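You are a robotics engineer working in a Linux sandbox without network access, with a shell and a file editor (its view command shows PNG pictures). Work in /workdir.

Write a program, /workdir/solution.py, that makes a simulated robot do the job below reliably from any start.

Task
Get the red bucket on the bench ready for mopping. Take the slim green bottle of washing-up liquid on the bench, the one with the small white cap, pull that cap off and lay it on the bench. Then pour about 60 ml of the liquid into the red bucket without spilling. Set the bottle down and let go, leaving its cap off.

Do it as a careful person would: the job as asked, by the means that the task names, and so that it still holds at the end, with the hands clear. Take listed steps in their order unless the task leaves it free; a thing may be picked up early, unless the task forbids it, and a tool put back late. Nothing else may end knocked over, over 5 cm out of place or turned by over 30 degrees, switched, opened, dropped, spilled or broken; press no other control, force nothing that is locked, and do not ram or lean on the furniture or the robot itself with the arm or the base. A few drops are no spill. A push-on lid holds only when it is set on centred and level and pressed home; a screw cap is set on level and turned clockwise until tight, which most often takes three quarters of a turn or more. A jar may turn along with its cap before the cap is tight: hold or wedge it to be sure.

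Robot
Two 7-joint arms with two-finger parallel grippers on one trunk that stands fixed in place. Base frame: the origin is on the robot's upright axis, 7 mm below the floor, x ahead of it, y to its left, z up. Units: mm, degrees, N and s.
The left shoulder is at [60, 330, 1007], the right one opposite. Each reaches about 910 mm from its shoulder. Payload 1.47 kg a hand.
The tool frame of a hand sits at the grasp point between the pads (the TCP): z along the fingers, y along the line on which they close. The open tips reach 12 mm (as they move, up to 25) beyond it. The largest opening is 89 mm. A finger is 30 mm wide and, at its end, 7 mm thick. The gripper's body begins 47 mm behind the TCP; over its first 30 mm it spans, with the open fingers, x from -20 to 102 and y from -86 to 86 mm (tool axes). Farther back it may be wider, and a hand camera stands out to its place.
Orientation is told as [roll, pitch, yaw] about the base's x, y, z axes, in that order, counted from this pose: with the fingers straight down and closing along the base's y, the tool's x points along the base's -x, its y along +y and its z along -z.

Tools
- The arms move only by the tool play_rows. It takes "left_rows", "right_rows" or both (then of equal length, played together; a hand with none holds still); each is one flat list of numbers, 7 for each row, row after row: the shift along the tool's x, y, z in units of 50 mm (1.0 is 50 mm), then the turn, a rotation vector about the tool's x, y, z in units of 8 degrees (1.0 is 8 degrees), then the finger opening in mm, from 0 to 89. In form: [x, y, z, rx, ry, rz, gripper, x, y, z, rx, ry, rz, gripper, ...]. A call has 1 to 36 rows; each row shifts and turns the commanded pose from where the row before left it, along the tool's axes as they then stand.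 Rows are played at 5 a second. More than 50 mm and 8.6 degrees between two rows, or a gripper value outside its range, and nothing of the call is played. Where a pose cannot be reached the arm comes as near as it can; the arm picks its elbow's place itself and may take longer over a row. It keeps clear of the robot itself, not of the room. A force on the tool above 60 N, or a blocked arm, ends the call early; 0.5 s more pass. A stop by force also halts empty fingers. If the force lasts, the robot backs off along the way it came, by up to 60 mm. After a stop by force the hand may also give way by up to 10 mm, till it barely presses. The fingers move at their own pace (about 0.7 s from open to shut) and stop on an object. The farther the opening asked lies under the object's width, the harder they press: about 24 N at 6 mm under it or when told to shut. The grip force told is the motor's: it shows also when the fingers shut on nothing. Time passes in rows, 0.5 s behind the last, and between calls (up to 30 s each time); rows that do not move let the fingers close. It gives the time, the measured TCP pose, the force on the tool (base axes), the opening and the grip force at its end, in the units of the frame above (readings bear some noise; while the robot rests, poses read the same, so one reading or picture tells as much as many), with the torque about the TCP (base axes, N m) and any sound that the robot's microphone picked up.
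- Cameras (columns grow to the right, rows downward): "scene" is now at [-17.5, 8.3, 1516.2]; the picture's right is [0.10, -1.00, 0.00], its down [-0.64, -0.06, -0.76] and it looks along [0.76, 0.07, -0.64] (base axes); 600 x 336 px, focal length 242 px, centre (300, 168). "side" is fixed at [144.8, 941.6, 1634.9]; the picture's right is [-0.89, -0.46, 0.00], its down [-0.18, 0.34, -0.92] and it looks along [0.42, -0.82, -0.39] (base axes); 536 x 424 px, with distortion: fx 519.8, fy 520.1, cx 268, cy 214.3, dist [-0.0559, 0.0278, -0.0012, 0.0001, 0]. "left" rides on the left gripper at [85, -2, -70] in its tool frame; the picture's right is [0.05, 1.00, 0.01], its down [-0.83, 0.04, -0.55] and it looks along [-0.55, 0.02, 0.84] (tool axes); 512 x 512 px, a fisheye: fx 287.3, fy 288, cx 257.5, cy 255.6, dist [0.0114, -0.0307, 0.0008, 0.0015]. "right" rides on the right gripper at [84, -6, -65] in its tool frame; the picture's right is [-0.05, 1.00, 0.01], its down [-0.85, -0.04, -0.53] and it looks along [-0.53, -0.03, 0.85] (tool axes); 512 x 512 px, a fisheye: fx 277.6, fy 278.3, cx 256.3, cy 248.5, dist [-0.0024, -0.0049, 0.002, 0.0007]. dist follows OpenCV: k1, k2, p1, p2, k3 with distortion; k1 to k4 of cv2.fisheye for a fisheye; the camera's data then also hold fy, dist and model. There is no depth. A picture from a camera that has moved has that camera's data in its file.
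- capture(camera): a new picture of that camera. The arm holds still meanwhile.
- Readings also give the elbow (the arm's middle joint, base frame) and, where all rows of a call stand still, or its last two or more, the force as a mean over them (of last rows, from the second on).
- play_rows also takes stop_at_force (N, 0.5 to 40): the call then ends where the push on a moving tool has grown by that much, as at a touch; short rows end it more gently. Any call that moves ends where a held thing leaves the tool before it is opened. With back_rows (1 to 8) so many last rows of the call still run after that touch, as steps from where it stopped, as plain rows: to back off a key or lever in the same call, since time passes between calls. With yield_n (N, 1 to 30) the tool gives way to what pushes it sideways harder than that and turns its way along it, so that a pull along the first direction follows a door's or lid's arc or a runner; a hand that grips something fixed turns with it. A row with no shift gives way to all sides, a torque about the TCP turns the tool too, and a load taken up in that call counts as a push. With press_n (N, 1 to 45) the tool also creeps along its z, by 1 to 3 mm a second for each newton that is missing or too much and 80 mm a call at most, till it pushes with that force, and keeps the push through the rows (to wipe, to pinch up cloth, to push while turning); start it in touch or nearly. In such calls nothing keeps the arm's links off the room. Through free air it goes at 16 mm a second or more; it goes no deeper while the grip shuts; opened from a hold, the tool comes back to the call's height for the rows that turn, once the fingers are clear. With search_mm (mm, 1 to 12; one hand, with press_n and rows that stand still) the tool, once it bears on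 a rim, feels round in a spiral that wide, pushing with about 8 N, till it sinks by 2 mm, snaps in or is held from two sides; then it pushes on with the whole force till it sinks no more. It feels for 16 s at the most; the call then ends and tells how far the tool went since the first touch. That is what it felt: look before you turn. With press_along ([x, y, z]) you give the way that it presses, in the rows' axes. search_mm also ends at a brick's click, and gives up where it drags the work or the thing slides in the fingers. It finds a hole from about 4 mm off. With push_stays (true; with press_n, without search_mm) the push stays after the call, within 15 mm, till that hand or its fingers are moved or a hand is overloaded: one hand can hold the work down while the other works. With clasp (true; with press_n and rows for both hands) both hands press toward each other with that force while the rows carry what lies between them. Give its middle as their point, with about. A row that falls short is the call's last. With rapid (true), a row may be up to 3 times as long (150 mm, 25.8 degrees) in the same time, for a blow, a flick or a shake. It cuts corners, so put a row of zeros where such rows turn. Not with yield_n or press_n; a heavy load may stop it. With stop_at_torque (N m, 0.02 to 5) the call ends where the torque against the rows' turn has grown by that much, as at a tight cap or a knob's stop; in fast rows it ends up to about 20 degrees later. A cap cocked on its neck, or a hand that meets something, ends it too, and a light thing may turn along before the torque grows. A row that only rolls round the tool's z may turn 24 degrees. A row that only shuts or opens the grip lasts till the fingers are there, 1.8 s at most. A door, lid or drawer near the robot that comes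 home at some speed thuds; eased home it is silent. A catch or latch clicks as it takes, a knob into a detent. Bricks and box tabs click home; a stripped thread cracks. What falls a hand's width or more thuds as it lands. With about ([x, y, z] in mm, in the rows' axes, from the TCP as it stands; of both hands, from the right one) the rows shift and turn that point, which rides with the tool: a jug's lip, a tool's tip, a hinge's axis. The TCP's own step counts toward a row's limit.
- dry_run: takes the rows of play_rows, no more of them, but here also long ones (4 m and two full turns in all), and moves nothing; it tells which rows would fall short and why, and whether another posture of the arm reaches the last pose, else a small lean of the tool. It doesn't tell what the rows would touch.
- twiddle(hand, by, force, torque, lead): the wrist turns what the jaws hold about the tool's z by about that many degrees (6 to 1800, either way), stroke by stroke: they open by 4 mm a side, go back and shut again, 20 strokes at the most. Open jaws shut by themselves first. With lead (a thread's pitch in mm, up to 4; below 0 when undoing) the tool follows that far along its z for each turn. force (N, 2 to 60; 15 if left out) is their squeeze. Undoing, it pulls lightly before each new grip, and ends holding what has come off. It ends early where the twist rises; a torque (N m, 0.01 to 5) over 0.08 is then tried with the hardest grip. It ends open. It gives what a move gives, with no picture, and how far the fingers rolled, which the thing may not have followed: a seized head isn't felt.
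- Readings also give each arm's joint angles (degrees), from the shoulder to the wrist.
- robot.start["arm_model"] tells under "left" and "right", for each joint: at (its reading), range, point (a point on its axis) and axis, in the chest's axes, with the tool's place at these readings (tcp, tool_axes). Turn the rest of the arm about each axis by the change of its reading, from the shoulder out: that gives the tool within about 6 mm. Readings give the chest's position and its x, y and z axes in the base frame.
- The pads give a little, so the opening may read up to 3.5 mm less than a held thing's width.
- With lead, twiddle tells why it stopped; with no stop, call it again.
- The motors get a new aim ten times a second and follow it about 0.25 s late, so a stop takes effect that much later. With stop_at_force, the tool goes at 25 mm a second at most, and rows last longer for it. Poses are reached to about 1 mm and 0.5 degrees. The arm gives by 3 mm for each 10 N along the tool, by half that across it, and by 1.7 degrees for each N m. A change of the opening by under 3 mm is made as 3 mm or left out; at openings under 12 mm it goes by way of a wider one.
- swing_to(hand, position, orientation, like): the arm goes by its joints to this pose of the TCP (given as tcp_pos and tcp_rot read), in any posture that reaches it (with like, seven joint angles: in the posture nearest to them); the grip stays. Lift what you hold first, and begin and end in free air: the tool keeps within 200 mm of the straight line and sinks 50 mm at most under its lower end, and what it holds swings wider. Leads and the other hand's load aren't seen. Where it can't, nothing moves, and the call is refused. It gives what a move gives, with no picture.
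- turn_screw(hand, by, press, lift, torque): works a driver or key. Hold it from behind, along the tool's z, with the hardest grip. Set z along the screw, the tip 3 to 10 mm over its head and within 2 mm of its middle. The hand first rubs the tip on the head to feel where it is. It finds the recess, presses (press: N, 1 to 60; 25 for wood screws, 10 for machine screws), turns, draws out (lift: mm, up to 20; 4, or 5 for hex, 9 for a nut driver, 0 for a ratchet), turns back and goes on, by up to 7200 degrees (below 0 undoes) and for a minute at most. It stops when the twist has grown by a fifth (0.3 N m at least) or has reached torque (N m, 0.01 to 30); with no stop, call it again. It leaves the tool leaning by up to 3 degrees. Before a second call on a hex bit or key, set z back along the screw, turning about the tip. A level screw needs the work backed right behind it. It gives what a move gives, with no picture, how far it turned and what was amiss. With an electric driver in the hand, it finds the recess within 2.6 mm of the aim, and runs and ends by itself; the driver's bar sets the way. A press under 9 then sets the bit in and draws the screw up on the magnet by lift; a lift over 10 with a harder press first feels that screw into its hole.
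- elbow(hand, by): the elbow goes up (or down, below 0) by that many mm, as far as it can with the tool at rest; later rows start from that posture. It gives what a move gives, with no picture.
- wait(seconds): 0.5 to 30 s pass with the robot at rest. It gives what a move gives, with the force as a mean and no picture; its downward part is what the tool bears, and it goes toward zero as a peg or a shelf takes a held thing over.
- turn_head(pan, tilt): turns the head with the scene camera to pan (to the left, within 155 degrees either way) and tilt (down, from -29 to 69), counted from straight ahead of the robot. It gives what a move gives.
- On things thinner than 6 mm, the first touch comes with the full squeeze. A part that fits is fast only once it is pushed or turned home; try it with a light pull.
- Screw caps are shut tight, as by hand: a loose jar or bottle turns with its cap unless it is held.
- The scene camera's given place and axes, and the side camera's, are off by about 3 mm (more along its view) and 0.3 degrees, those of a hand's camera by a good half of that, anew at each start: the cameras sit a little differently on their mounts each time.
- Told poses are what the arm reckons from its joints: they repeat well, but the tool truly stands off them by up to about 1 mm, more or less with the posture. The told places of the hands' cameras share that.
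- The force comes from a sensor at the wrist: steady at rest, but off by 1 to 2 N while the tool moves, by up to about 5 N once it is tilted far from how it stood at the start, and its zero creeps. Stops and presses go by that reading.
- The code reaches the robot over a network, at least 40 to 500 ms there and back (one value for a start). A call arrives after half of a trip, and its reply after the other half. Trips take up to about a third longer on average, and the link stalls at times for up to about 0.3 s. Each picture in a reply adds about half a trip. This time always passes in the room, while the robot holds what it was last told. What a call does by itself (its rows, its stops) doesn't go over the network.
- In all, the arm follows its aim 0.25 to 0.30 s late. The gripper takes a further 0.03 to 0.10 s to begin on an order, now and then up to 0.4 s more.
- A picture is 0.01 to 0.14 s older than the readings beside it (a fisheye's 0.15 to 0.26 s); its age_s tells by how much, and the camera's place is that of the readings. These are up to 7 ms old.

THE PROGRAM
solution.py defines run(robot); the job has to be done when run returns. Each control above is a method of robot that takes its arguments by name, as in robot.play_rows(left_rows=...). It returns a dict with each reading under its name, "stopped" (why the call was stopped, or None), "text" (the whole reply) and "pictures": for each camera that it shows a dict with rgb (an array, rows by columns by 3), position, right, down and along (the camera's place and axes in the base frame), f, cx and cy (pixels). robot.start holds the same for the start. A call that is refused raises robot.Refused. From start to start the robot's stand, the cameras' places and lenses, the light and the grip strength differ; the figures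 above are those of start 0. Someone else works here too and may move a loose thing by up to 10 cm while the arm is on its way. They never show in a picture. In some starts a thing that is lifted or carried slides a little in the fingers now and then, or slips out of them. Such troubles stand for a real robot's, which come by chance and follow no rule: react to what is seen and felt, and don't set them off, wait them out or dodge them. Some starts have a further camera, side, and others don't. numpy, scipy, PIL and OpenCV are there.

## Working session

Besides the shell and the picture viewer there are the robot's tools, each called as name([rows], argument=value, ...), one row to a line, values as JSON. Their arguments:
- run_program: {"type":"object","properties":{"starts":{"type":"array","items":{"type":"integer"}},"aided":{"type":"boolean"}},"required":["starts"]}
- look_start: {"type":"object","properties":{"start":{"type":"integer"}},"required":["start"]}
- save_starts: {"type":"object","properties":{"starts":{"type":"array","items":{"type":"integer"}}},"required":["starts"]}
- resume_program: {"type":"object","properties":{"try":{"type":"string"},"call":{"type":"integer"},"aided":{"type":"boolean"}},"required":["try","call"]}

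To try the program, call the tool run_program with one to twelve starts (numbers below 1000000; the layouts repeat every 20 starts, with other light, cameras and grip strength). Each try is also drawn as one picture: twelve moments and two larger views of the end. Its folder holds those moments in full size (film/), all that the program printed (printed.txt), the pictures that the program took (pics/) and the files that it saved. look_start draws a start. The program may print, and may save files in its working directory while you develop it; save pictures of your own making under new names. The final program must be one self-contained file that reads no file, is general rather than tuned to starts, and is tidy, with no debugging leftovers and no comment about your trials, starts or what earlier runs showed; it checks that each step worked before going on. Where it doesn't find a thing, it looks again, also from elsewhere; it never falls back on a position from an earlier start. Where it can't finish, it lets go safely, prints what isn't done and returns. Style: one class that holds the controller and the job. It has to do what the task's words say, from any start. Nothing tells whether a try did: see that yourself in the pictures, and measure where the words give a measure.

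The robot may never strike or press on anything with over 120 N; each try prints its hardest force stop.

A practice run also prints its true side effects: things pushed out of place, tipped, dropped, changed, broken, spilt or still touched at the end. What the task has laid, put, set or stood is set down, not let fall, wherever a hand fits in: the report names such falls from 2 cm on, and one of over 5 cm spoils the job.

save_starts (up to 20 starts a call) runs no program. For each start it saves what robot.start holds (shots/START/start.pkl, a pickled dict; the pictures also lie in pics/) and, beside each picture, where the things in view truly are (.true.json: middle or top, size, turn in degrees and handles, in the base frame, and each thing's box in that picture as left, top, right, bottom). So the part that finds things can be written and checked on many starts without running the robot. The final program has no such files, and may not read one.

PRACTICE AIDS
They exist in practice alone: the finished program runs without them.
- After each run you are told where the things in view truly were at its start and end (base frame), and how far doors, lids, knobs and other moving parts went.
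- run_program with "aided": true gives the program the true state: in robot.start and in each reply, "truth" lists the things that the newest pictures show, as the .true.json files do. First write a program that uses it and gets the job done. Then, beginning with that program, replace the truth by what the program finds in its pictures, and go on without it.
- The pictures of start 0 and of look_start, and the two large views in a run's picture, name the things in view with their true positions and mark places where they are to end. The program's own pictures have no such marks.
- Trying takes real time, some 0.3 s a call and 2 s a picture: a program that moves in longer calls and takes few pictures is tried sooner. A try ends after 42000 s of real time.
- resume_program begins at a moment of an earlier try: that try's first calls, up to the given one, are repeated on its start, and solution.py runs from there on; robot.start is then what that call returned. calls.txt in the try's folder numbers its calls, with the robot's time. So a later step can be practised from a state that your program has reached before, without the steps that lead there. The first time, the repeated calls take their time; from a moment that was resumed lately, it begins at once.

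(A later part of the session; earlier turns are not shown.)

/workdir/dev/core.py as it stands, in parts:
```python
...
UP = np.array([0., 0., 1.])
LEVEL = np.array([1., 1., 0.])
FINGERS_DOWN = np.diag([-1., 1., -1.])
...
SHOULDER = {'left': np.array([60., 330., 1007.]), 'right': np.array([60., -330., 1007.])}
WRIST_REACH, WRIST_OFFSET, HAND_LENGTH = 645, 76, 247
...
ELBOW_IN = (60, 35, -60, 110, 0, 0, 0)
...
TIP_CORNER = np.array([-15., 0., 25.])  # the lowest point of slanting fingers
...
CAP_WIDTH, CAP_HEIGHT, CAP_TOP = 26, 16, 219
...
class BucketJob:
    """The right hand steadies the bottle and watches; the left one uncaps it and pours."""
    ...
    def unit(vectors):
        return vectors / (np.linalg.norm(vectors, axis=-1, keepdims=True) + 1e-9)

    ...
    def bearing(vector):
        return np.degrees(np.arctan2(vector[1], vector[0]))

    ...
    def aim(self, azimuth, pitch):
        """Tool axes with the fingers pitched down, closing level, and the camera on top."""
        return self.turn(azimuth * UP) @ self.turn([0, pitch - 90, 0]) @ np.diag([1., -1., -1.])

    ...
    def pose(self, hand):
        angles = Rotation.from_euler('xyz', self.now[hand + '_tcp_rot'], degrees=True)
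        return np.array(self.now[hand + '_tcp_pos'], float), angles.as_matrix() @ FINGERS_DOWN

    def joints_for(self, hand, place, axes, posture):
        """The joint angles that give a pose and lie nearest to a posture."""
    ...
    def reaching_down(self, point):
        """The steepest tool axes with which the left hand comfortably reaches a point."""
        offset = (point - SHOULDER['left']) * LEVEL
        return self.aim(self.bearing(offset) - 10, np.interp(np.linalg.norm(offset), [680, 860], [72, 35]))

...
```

View /tmp/m.png

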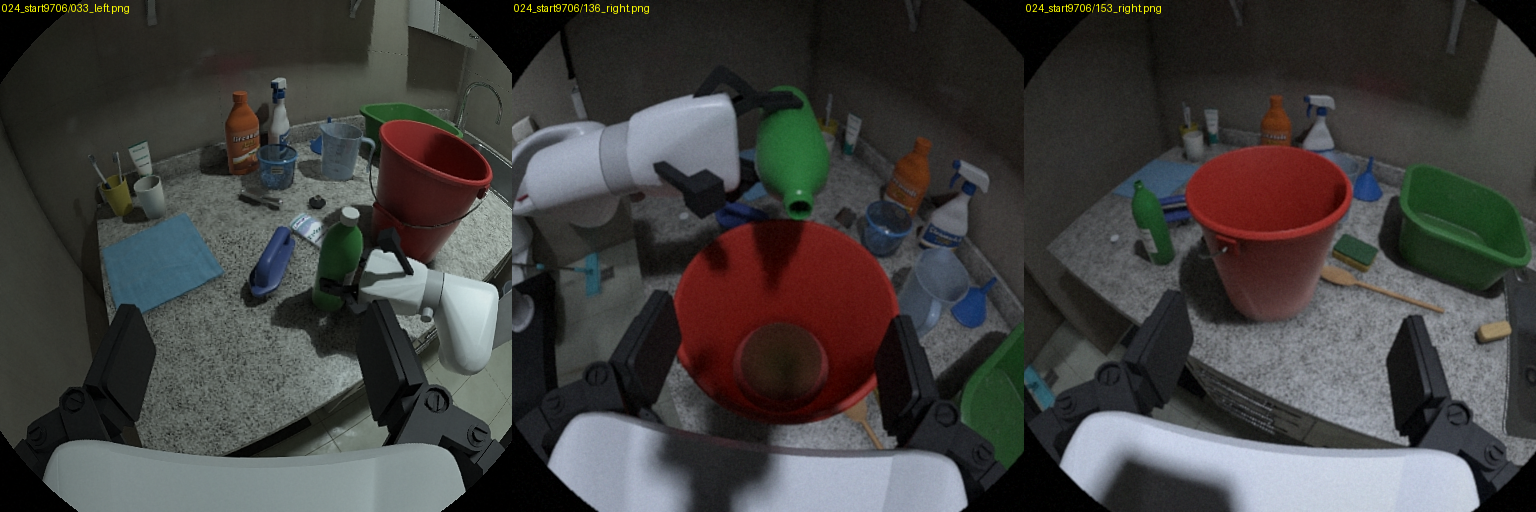

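run_program(starts=[15312,267413,17514,389615,19716,401817,21918,523019,734563,845685,956771,678930])

```text
start 15312: the program ran to its end; ended at 288 s after 124 calls; force stops 0; side effects: none; picture: runs/025_start15312/film.png
truly, at the start (base frame, mm): washing-up liquid middle [708.0, 143.0, 921.0], turned 17.0 degrees; bucket middle [738.0, -105.0, 943.0], turned 17.0 degrees
truly, at the end (base frame, mm): washing-up liquid middle [708.0, 146.0, 921.0], turned 18.0 degrees; bucket middle [738.0, -105.0, 943.0], turned 17.0 degrees; red bucket bail middle [709.0, -8.0, 956.0], turned to -0.0 degrees (shut 0.0, open 264.0); washing-up liquid cap middle [683.0, 314.0, 821.0], turned 18.0 degrees
truly, parts that move: red bucket bail turns from 0 (shut) to 264 (open) degrees: -0 at the start, -0 to -0 on the way, -0 at the end; top bench drawer slides from 0 (shut) to 475 (open) mm: 0 at the start, 0 to 0 on the way, 0 at the end; second bench drawer slides from 0 (shut) to 475 (open) mm: 0 at the start, 0 to 0 on the way, 0 at the end; spray bottle trigger turns from 0 (shut) to 20 (open) degrees: -0 at the start, -0 to -0 on the way, -0 at the end
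Poured about 65 ml.

start 267413: the program ran to its end; ended at 254 s after 124 calls; force stops 0; side effects: none; picture: runs/025_start267413/film.png
truly, at the start (base frame, mm): washing-up liquid middle [690.0, 50.0, 920.0], turned -12.0 degrees; bucket middle [697.0, -218.0, 942.0], turned 6.0 degrees
truly, at the end (base frame, mm): washing-up liquid middle [686.0, 50.0, 920.0], turned -19.0 degrees; bucket middle [697.0, -218.0, 942.0], turned 6.0 degrees; red bucket bail middle [687.0, -117.0, 955.0], turned to -0.0 degrees (shut 0.0, open 264.0); washing-up liquid cap middle [655.0, 225.0, 820.0], turned -8.0 degrees
truly, parts that move: red bucket bail turns from 0 (shut) to 264 (open) degrees: -0 at the start, -0 to -0 on the way, -0 at the end; top bench drawer slides from 0 (shut) to 475 (open) mm: 0 at the start, 0 to 0 on the way, 0 at the end; second bench drawer slides from 0 (shut) to 475 (open) mm: 0 at the start, 0 to 0 on the way, 0 at the end
Poured about 60 ml.

start 17514: the program ran to its end; ended at 263 s after 124 calls; force stops 0; side effects: none; picture: runs/025_start17514/film.png
truly, at the start (base frame, mm): washing-up liquid middle [663.0, 124.0, 930.0], turned 17.0 degrees; bucket middle [710.0, -155.0, 952.0], turned 16.0 degrees
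truly, at the end (base frame, mm): washing-up liquid middle [663.0, 125.0, 930.0], turned 17.0 degrees; bucket middle [710.0, -155.0, 952.0], turned 16.0 degrees; red bucket bail middle [682.0, -58.0, 965.0], turned to -0.0 degrees (shut 0.0, open 264.0); washing-up liquid cap middle [640.0, 291.0, 830.0], turned 17.0 degrees
truly, parts that move: red bucket bail turns from 0 (shut) to 264 (open) degrees: -0 at the start, -0 to -0 on the way, -0 at the end; top bench drawer slides from 0 (shut) to 475 (open) mm: 0 at the start, 0 to 0 on the way, 0 at the end; second bench drawer slides from 0 (shut) to 475 (open) mm: 0 at the start, 0 to 0 on the way, 0 at the end; spray bottle trigger turns from 0 (shut) to 20 (open) degrees: -0 at the start, -0 to -0 on the way, -0 at the end
Poured about 61 ml.

start 389615: the program ran to its end; ended at 311 s after 146 calls; force stops 0; side effects: none; picture: runs/025_start389615/film.png
truly, at the start (base frame, mm): washing-up liquid middle [728.0, 50.0, 937.0], turned -13.0 degrees; bucket middle [721.0, -193.0, 959.0], turned -7.0 degrees
truly, at the end (base frame, mm): washing-up liquid middle [728.0, 50.0, 937.0], turned -13.0 degrees; bucket middle [721.0, -193.0, 959.0], turned -7.0 degrees; red bucket bail middle [733.0, -93.0, 972.0], turned to -0.0 degrees (shut 0.0, open 264.0); washing-up liquid cap middle [705.0, 221.0, 837.0], turned -8.0 degrees
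truly, parts that move: red bucket bail turns from 0 (shut) to 264 (open) degrees: -0 at the start, -0 to -0 on the way, -0 at the end; top bench drawer slides from 0 (shut) to 475 (open) mm: 0 at the start, 0 to 0 on the way, 0 at the end; second bench drawer slides from 0 (shut) to 475 (open) mm: 0 at the start, 0 to 0 on the way, 0 at the end
Trouble: the left arm fell short of its aim
Poured about 61 ml.

start 19716: the program ran to its end; ended at 238 s after 117 calls; force stops 0; side effects: none; picture: runs/025_start19716/film.png
truly, at the start (base frame, mm): washing-up liquid middle [658.0, 209.0, 929.0], turned 16.0 degrees; bucket middle [714.0, -50.0, 952.0], turned 19.0 degrees; washing-up liquid cap middle [658.0, 209.0, 1032.0], turned 16.0 degrees; red bucket bail middle [681.0, 45.0, 964.0], turned to -0.0 degrees (shut 0.0, open 264.0)
truly, at the end (base frame, mm): washing-up liquid middle [656.0, 208.0, 929.0], turned 15.0 degrees; bucket middle [714.0, -50.0, 952.0], turned 19.0 degrees; red bucket bail middle [681.0, 45.0, 964.0], turned to -0.0 degrees (shut 0.0, open 264.0); washing-up liquid cap middle [632.0, 373.0, 829.0], turned 16.0 degrees; scrubbing brush middle [745.0, 273.0, 863.0], turned 141.0 degrees
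truly, parts that move: red bucket bail turns from 0 (shut) to 264 (open) degrees: -0 at the start, -0 to -0 on the way, -0 at the end; top bench drawer slides from 0 (shut) to 475 (open) mm: 0 at the start, 0 to 0 on the way, 0 at the end; second bench drawer slides from 0 (shut) to 475 (open) mm: 0 at the start, 0 to 0 on the way, 0 at the end; spray bottle trigger turns from 0 (shut) to 20 (open) degrees: -0 at the start, -0 to -0 on the way, -0 at the end
Poured about 60 ml.

start 401817: the program ran to its end; ended at 256 s after 124 calls; force stops 0; side effects: none; picture: runs/025_start401817/film.png
truly, at the start (base frame, mm): washing-up liquid middle [676.0, 124.0, 933.0], turned 13.0 degrees; bucket middle [712.0, -175.0, 955.0], turned -16.0 degrees
truly, at the end (base frame, mm): washing-up liquid middle [672.0, 123.0, 933.0], turned 6.0 degrees; bucket middle [712.0, -175.0, 955.0], turned -16.0 degrees; red bucket bail middle [739.0, -77.0, 968.0], turned to -0.0 degrees (shut 0.0, open 264.0); washing-up liquid cap middle [649.0, 288.0, 833.0], turned 18.0 degrees
truly, parts that move: red bucket bail turns from 0 (shut) to 264 (open) degrees: -0 at the start, -0 to -0 on the way, -0 at the end; top bench drawer slides from 0 (shut) to 475 (open) mm: 0 at the start, 0 to 0 on the way, 0 at the end; second bench drawer slides from 0 (shut) to 475 (open) mm: 0 at the start, 0 to 0 on the way, 0 at the end; spray bottle trigger turns from 0 (shut) to 20 (open) degrees: -0 at the start, -0 to -0 on the way, -0 at the end
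Poured about 61 ml.

start 21918: the program ran to its end; ended at 236 s after 122 calls; force stops 0; side effects: none; picture: runs/025_start21918/film.png
truly, at the start (base frame, mm): washing-up liquid middle [726.0, 31.0, 929.0], turned 5.0 degrees; bucket middle [718.0, -218.0, 951.0], turned -3.0 degrees
truly, at the end (base frame, mm): washing-up liquid middle [733.0, 29.0, 929.0], turned 6.0 degrees; bucket middle [718.0, -218.0, 951.0], turned -3.0 degrees; red bucket bail middle [723.0, -117.0, 964.0], turned to -0.0 degrees (shut 0.0, open 264.0); washing-up liquid cap middle [702.0, 196.0, 829.0], turned 9.0 degrees
truly, parts that move: red bucket bail turns from 0 (shut) to 264 (open) degrees: -0 at the start, -0 to -0 on the way, -0 at the end; top bench drawer slides from 0 (shut) to 475 (open) mm: 0 at the start, 0 to 0 on the way, 0 at the end; second bench drawer slides from 0 (shut) to 475 (open) mm: 0 at the start, 0 to 0 on the way, 0 at the end; spray bottle trigger turns from 0 (shut) to 20 (open) degrees: -0 at the start, -0 to -0 on the way, -0 at the end
Poured about 63 ml.

start 523019: the program ran to its end; ended at 278 s after 120 calls; force stops 0; side effects: none; picture: runs/025_start523019/film.png
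truly, at the start (base frame, mm): washing-up liquid middle [691.0, 143.0, 923.0], turned 13.0 degrees; bucket middle [708.0, -127.0, 945.0], turned -16.0 degrees
truly, at the end (base frame, mm): washing-up liquid middle [688.0, 145.0, 923.0], turned 5.0 degrees; bucket middle [708.0, -127.0, 945.0], turned -16.0 degrees; red bucket bail middle [736.0, -30.0, 958.0], turned to -0.0 degrees (shut 0.0, open 264.0); washing-up liquid cap middle [665.0, 311.0, 823.0], turned 13.0 degrees
truly, parts that move: red bucket bail turns from 0 (shut) to 264 (open) degrees: -0 at the start, -0 to -0 on the way, -0 at the end; top bench drawer slides from 0 (shut) to 475 (open) mm: 0 at the start, 0 to 0 on the way, 0 at the end; second bench drawer slides from 0 (shut) to 475 (open) mm: 0 at the start, 0 to 0 on the way, 0 at the end
Poured about 59 ml.

start 734563: the program ran to its end; ended at 266 s after 124 calls; force stops 0; side effects: none; picture: runs/025_start734563/film.png
truly, at the start (base frame, mm): washing-up liquid middle [675.0, 213.0, 930.0], turned -8.0 degrees; bucket middle [754.0, -33.0, 952.0], turned 15.0 degrees
truly, at the end (base frame, mm): washing-up liquid middle [676.0, 210.0, 930.0], turned -9.0 degrees; bucket middle [754.0, -33.0, 952.0], turned 15.0 degrees; red bucket bail middle [727.0, 65.0, 965.0], turned to -0.0 degrees (shut 0.0, open 264.0); washing-up liquid cap middle [650.0, 377.0, 830.0], turned -8.0 degrees
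truly, parts that move: red bucket bail turns from 0 (shut) to 264 (open) degrees: -0 at the start, -0 to -0 on the way, -0 at the end; top bench drawer slides from 0 (shut) to 475 (open) mm: 0 at the start, 0 to 0 on the way, 0 at the end; second bench drawer slides from 0 (shut) to 475 (open) mm: 0 at the start, 0 to 0 on the way, 0 at the end; spray bottle trigger turns from 0 (shut) to 20 (open) degrees: -0 at the start, -0 to -0 on the way, -0 at the end
Poured about 65 ml.

start 845685: the program ran to its end; ended at 265 s after 121 calls; force stops 0; side effects: none; picture: runs/025_start845685/film.png
truly, at the start (base frame, mm): washing-up liquid middle [741.0, 144.0, 937.0], turned -4.0 degrees; bucket middle [777.0, -100.0, 959.0], turned 11.0 degrees
truly, at the end (base frame, mm): washing-up liquid middle [741.0, 144.0, 937.0], turned -3.0 degrees; bucket middle [777.0, -100.0, 959.0], turned 11.0 degrees; red bucket bail middle [758.0, -1.0, 972.0], turned to -0.0 degrees (shut 0.0, open 264.0); washing-up liquid cap middle [716.0, 306.0, 837.0], turned -2.0 degrees
truly, parts that move: red bucket bail turns from 0 (shut) to 264 (open) degrees: -0 at the start, -0 to -0 on the way, -0 at the end; top bench drawer slides from 0 (shut) to 475 (open) mm: 0 at the start, 0 to 0 on the way, 0 at the end; second bench drawer slides from 0 (shut) to 475 (open) mm: 0 at the start, 0 to 0 on the way, 0 at the end; spray bottle trigger turns from 0 (shut) to 20 (open) degrees: -0 at the start, -0 to -0 on the way, -0 at the end
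Poured about 64 ml.

start 956771: the program ran to its end; ended at 246 s after 122 calls; force stops 0; side effects: none; picture: runs/025_start956771/film.png
truly, at the start (base frame, mm): washing-up liquid middle [679.0, 20.0, 928.0], turned -11.0 degrees; bucket middle [732.0, -232.0, 950.0], turned -10.0 degrees
truly, at the end (base frame, mm): washing-up liquid middle [678.0, 19.0, 928.0], turned -11.0 degrees; bucket middle [732.0, -232.0, 950.0], turned -10.0 degrees; red bucket bail middle [750.0, -133.0, 963.0], turned to -0.0 degrees (shut 0.0, open 264.0); washing-up liquid cap middle [653.0, 191.0, 828.0], turned -10.0 degrees
truly, parts that move: red bucket bail turns from 0 (shut) to 264 (open) degrees: -0 at the start, -0 to -0 on the way, -0 at the end; top bench drawer slides from 0 (shut) to 475 (open) mm: 0 at the start, 0 to 0 on the way, 0 at the end; second bench drawer slides from 0 (shut) to 475 (open) mm: 0 at the start, 0 to 0 on the way, 0 at the end; spray bottle trigger turns from 0 (shut) to 20 (open) degrees: -0 at the start, -0 to -0 on the way, -0 at the end
Poured about 59 ml.

start 678930: the program ran to its end; ended at 273 s after 120 calls; force stops 0; side effects: none; picture: runs/025_start678930/film.png
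truly, at the start (base frame, mm): washing-up liquid middle [712.0, 124.0, 921.0], turned -7.0 degrees; bucket middle [769.0, -119.0, 943.0], turned 5.0 degrees
truly, at the end (base frame, mm): washing-up liquid middle [712.0, 125.0, 921.0], turned -7.0 degrees; bucket middle [769.0, -119.0, 943.0], turned 5.0 degrees; red bucket bail middle [760.0, -18.0, 956.0], turned to -0.0 degrees (shut 0.0, open 264.0); washing-up liquid cap middle [690.0, 289.0, 821.0], turned -6.0 degrees
truly, parts that move: red bucket bail turns from 0 (shut) to 264 (open) degrees: -0 at the start, -0 to -0 on the way, -0 at the end; top bench drawer slides from 0 (shut) to 475 (open) mm: 0 at the start, 0 to 0 on the way, 0 at the end; second bench drawer slides from 0 (shut) to 475 (open) mm: 0 at the start, 0 to 0 on the way, 0 at the end; spray bottle trigger turns from 0 (shut) to 20 (open) degrees: -0 at the start, -0 to -0 on the way, -0 at the end
Poured about 58 ml.
```

```bash
cd /workdir; python3 - <<'EOF'
import glob,subprocess,cv2,numpy as np
S=[15312,267413,17514,389615,19716,401817,21918,523019,734563,845685,956771,678930]
T=[]
for s in S:
    a=cv2.imread(sorted(glob.glob(f'runs/025_start{s}/pics/*_left.png'))[-1])[100:440,50:490]
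    b=cv2.imread(sorted(glob.glob(f'runs/025_start{s}/pics/*_right.png'))[-2])[100:440,170:360]
    t=np.hstack([a,b]);cv2.putText(t,str(s),(4,18),0,.6,(0,255,255),2);T.append(t)
cv2.imwrite('/tmp/end.png',np.vstack([np.hstack(T[i:i+3]) for i in range(0,12,3)]))
EOF
sed -n 48,92p runs/025_start389615/calls.txt | tr '\n' ';'
```

```text
48 80.2 s play_rows;49 80.5 s capture;50 84.2 s swing_to;51 85.8 s play_rows;52 87.7 s play_rows;53 91.1 s play_rows;54 92.2 s play_rows;55 93.2 s play_rows;56 94.3 s play_rows;57 95.7 s play_rows;58 98.3 s play_rows;59 99.8 s play_rows;60 102.8 s play_rows;61 105.0 s play_rows;62 107.7 s play_rows;63 111.4 s play_rows;64 112.5 s play_rows;65 113.7 s play_rows;66 115.5 s play_rows;67 117.1 s play_rows;68 117.3 s capture;69 119.0 s play_rows;70 121.6 s play_rows;71 122.8 s play_rows;72 125.5 s play_rows;73 127.7 s play_rows;74 130.8 s swing_to;75 134.1 s swing_to;76 134.4 s capture;77 134.8 s capture;78 137.9 s play_rows;79 138.2 s capture;80 138.6 s capture;81 141.1 s play_rows;82 141.3 s capture;83 143.8 s play_rows;84 145.2 s play_rows;85 147.5 s play_rows;86 151.7 s play_rows;87 151.9 s capture;88 155.7 s play_rows;89 157.4 s play_rows;90 157.6 s capture;91 163.6 s play_rows;92 163.9 s capture;
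```

View /tmp/end.png

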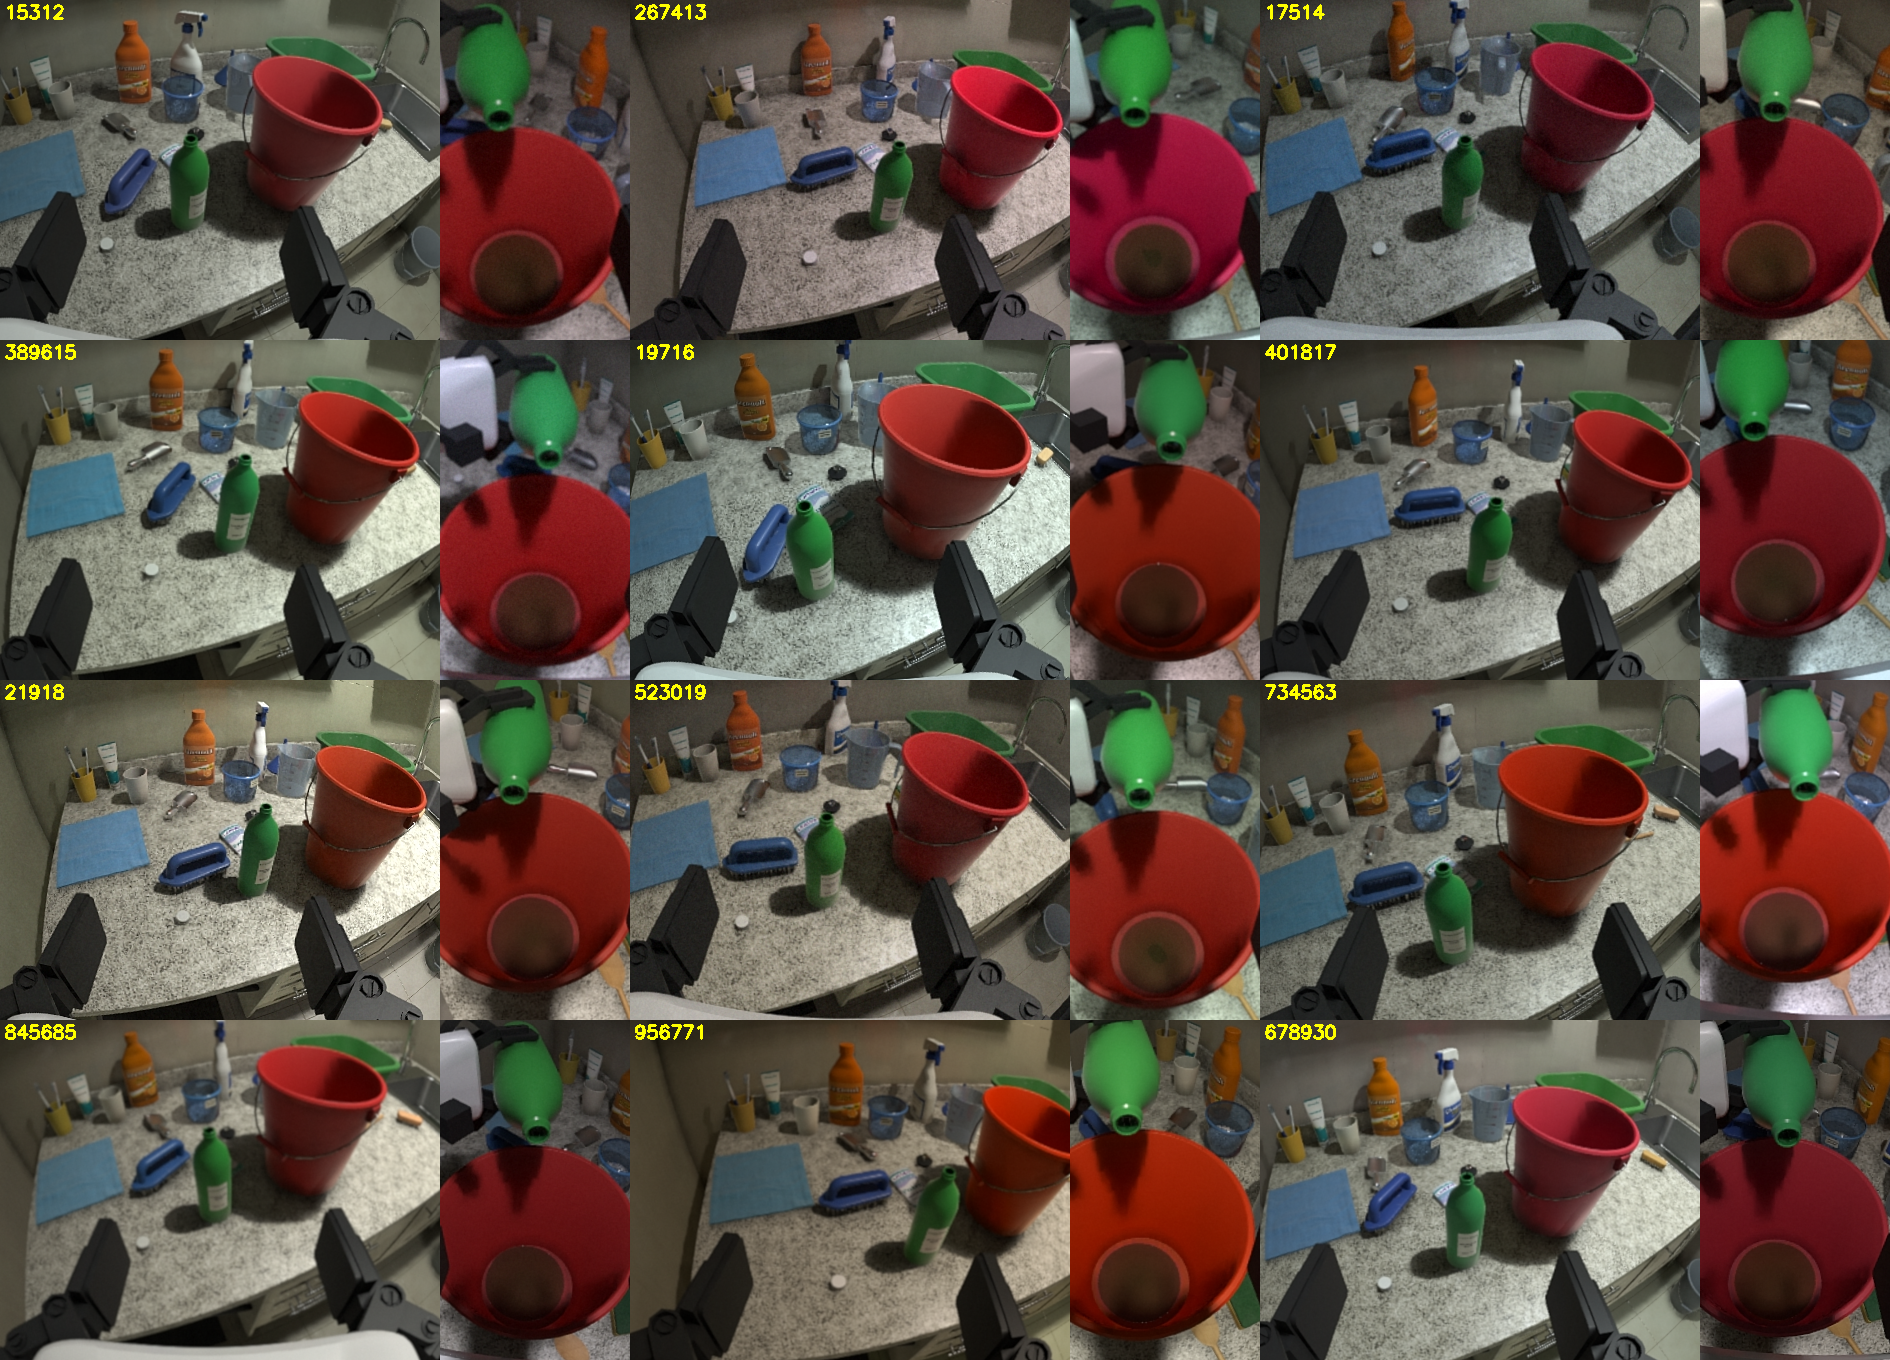

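View /workdir/runs/025_start389615/film.png

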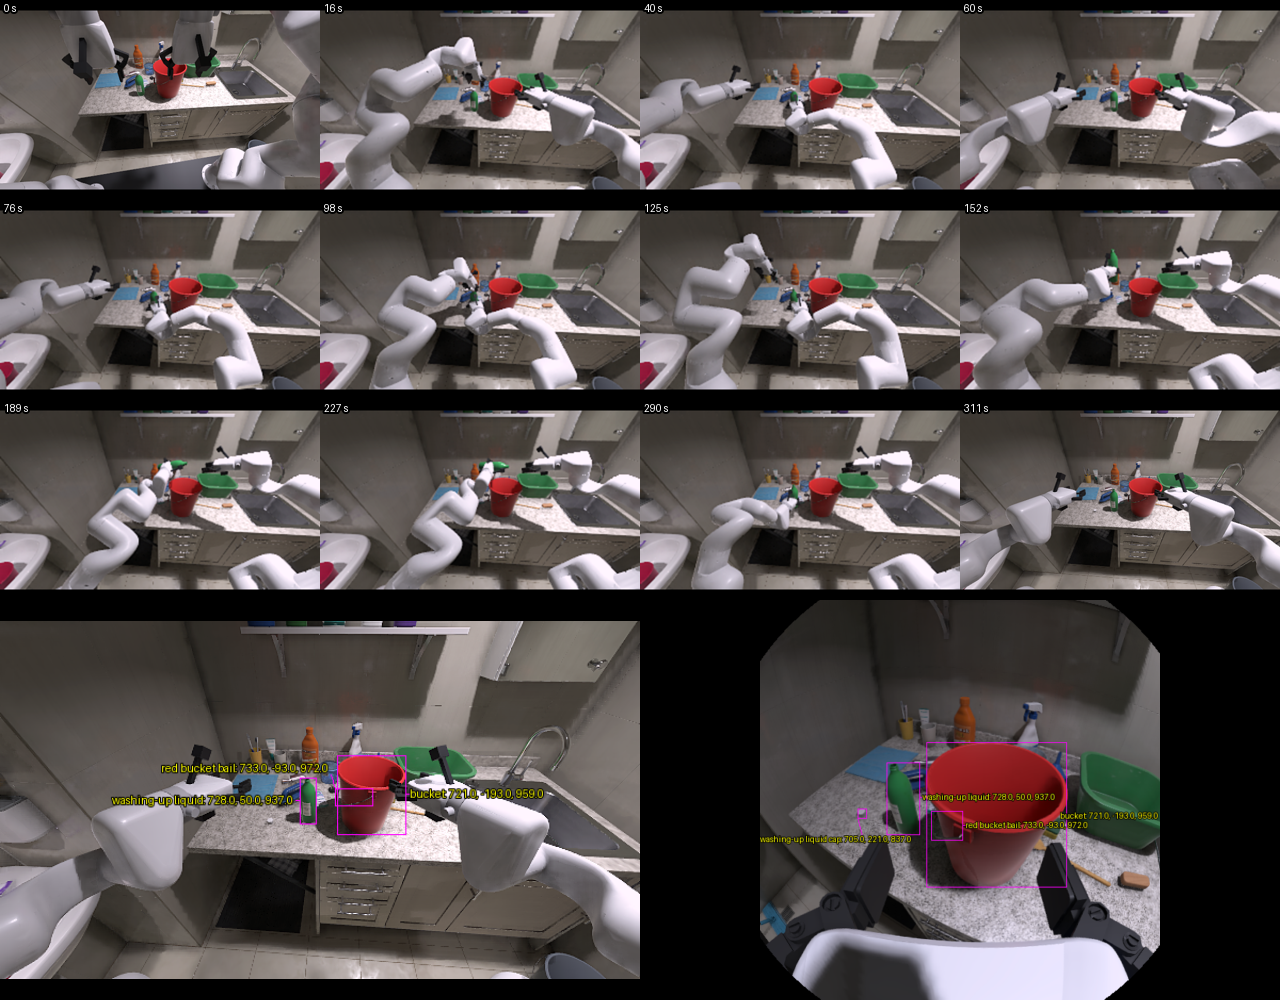

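```bash
cd /workdir; sed -n 20,42p runs/025_start389615/calls.txt | tr '\n' ';'; ls runs/025_start389615; cat runs/025_start389615/printed.txt
```

```text
20 34.3 s play_rows;21 34.6 s capture;22 35.0 s capture;23 37.6 s play_rows;24 37.9 s capture;25 40.3 s play_rows;26 41.7 s play_rows;27 42.0 s capture;28 45.2 s play_rows;29 46.7 s play_rows;30 49.3 s play_rows;31 51.5 s play_rows;32 55.3 s play_rows;33 59.7 s swing_to;34 61.0 s turn_head;35 61.3 s capture;36 61.7 s capture;37 62.1 s capture;38 66.3 s swing_to;39 68.8 s swing_to;40 69.0 s capture;41 69.5 s capture;42 72.7 s play_rows;calls.txt
film
film.png
pics
printed.txt
solution.py
Trouble: the left arm fell short of its aim
Poured about 61 ml.
```

```bash
cd /workdir/dev; cat > t32.py <<'EOF'
from core import *
import pickle,glob
np.set_printoptions(precision=0,suppress=True,linewidth=170)
class Rb: start=pickle.load(open(glob.glob('/workdir/shots/*/start.pkl')[0],'rb'));Refused=OSError
J=BucketJob(Rb())
def stretch(p,a):
    x,y,z=(p-SHOULDER['left'])@a
    return np.hypot(z-HAND_LENGTH,np.hypot(x,y)-WRIST_OFFSET)
for b in [(728,50,829),(726,31,821),(741,144,829),(679,20,820),(690,50,812),(688,131,827),(712,124,813),(697,214,813),(780,60,829)]:
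    b=np.array(b,float);a=J.reaching_down(b);top=b+CAP_TOP*UP-a@TIP_CORNER
    out=[]
    for p in (top+40*UP-50*a[:,2],top+45*UP-30*J.unit(a[:,2]*LEVEL),top+16*UP):
        out.append('%.0f j4 %.0f'%(stretch(p,a),J.joints_for('left',p,a,ELBOW_IN)[3]))
    p=b+[-100,-20,330];a2=J.aim(J.bearing(p-SHOULDER['left']),70)
    print(b,'pitch %.0f'%np.degrees(np.arcsin(-a[2,2])),out,'scan %.0f'%stretch(p,a2))
EOF
python3 t32.py; grep -h "pull_cap/swing\|pull_cap/swing/move" ../runs/*_start{35,38,15,18}/log.txt | cut -c1-150
cat > ../solution.py <<'EOF'
EOF
cat final_a.py > ../solution.py; cat >> ../solution.py <<'EOF'
def run(robot):
    s=BucketJob(robot);b=np.array([728.,50,829]);a=s.reaching_down(b);top=b+CAP_TOP*UP-a@TIP_CORNER
    print(s.pose('right')[0],s.now['left_joint angles'],s.now['right_joint angles'])
    p=top+40*UP-50*a[:,2];ang=Rotation.from_matrix(a@FINGERS_DOWN).as_euler('xyz',degrees=True)
    try:
        q=s.joints_for('left',p,a,ELBOW_IN);print(np.round(q))
    except KeyError:q=[45,40,-55,45,35,85,-25]
    try:print(robot.swing_to(hand='left',position=p.tolist(),orientation=ang.tolist(),like=q)['left_joint angles'])
    except robot.Refused as e:print('refused',e)
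EOF
```

```text
[728.  50. 829.] pitch 63 ['626 j4 52', '599 j4 67', '612 j4 61'] scan 604
[726.  31. 821.] pitch 62 ['620 j4 56', '595 j4 68', '608 j4 63'] scan 605
[741. 144. 829.] pitch 67 ['632 j4 48', '602 j4 66', '613 j4 60'] scan 583
[679.  20. 820.] pitch 69 ['631 j4 49', '599 j4 67', '610 j4 62'] scan 577
[690.  50. 812.] pitch 70 ['628 j4 51', '595 j4 69', '607 j4 64'] scan 567
[688. 131. 827.] pitch 72 ['622 j4 55', '586 j4 72', '596 j4 68'] scan 547
[712. 124. 813.] pitch 71 ['630 j4 50', '596 j4 68', '608 j4 63'] scan 558
[697. 214. 813.] pitch 72 ['605 j4 64', '569 j4 79', '579 j4 75'] scan 525
[780.  60. 829.] pitch 54 ['613 j4 59', '596 j4 68', '611 j4 61'] scan 638
19 35.4 uncap/pull_cap/swing l [ 711.1   60.2 1162.3] [ 1.3 -0.2  0.3] 88.8 [ 40  34 -36  52  29  73 -21]  
28 50.0 uncap/pull_cap/swing l [ 710.7   60.1 1163.2] [1.1 0.3 0.2] 88.8 [ 40  34 -36  53  29  73 -22]  
19 30.9 uncap/pull_cap/swing l [ 707.7   43.1 1151.5] [ 0.  -0.2  0.1] 88.8 [ 44  33 -38  56  30  70 -23]  
19 30.7 job/uncap/pull_cap/swing l [ 708.5   43.5 1151.4] [0.4 0.1 0.1] 88.8 [ 43  33 -37  57  30  69 -23]  
28 41.2 uncap/pull_cap/swing l [ 708.4   42.7 1151.6] [ 0.2  0.3 -0.1] 88.8 [ 44  33 -37  57  30  69 -23]  
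28 44.0 uncap/pull_cap/swing l [ 708.2   42.7 1152.4] [ 0.1 -0.5  0.3] 88.8 [ 44  33 -37  57  30  68 -23]  
74 116.4 uncap/pull_cap/swing l [ 719.6   36.7 1150.2] [0.  0.1 0.1] 88.8 [ 44  33 -37  60  31  63 -24]  grep: ../runs/*_start15/log.txt: No such file or directory
grep: ../runs/*_start18/log.txt: No such file or directory
```

resume_program(try="025_start389615", call=27)

```text
start 389615: the program ran to its end; ended at 46 s after 1 calls; force stops 0; side effects: dish liquid is still touched; picture: runs/026_start389615/film.png
truly, at the start (base frame, mm): washing-up liquid middle [728.0, 50.0, 937.0], turned -13.0 degrees; bucket middle [721.0, -193.0, 959.0], turned -7.0 degrees
truly, at the end (base frame, mm): washing-up liquid middle [728.0, 51.0, 937.0], turned -12.0 degrees; bucket middle [721.0, -193.0, 959.0], turned -7.0 degrees; washing-up liquid cap middle [728.0, 51.0, 1040.0], turned -12.0 degrees; red bucket bail middle [733.0, -93.0, 972.0], turned to -0.0 degrees (shut 0.0, open 264.0); open washing powder sachet middle [864.0, 6.0, 837.0]; scrubbing brush middle [865.0, 135.0, 871.0], turned 133.0 degrees; rubber basin plug middle [945.0, -66.0, 844.0], turned -4.0 degrees; top bench drawer middle [761.0, -199.0, 715.0], slid to 0.0 (shut 0.0, open 475.0); powder scoop middle [1037.0, 144.0, 846.0], turned 117.0 degrees; washing powder tub middle [1057.0, -54.0, 877.0], turned -26.0 degrees; cleaning cloth middle [982.0, 362.0, 832.0], its own corners [[865.0, 242.0, 839.0], [1103.0, 243.0, 832.0], [1101.0, 482.0, 832.0], [861.0, 480.0, 832.0]], 100% lying open; second bench drawer middle [761.0, -199.0, 589.0], slid to 0.0 (shut 0.0, open 475.0); measuring jug middle [1027.0, -242.0, 902.0], turned -126.0 degrees;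 sponge middle [881.0, -332.0, 846.0]; wooden spoon middle [777.0, -403.0, 837.0], turned 73.0 degrees
truly, parts that move: red bucket bail turns from 0 (shut) to 264 (open) degrees: -0 at the start, -0 to -0 on the way, -0 at the end; top bench drawer slides from 0 (shut) to 475 (open) mm: 0 at the start, 0 to 0 on the way, 0 at the end; second bench drawer slides from 0 (shut) to 475 (open) mm: 0 at the start, 0 to 0 on the way, 0 at the end
[728.1  51.2 916. ] [-12.6, -16.5, -7.7, 130.3, -86.9, -42.4, 69.6] [11.3, 68.4, 49.2, 82.7, 25.6, -59.2, -57.3]
[ 42.  35. -40.  52.  32.  74. -22.]
[40.7, 34.2, -37.0, 52.5, 29.6, 73.1, -21.7]
```

```bash
cd /workdir; cp dev/final_a.py solution.py; echo restored
```

```text
restored
```

```bash
cd /workdir && cmp solution.py dev/final_a.py && echo same && python3 -c "import ast;ast.parse(open('solution.py').read());print('ok')" && wc -l solution.py && grep -nE "open\(|np\.load|pickle|imwrite|truth|\.save\(" solution.py; grep -nE "^class |^def " solution.py
```

```text
same
ok
731 solution.py
41:class BucketJob:
730:def run(robot):
```

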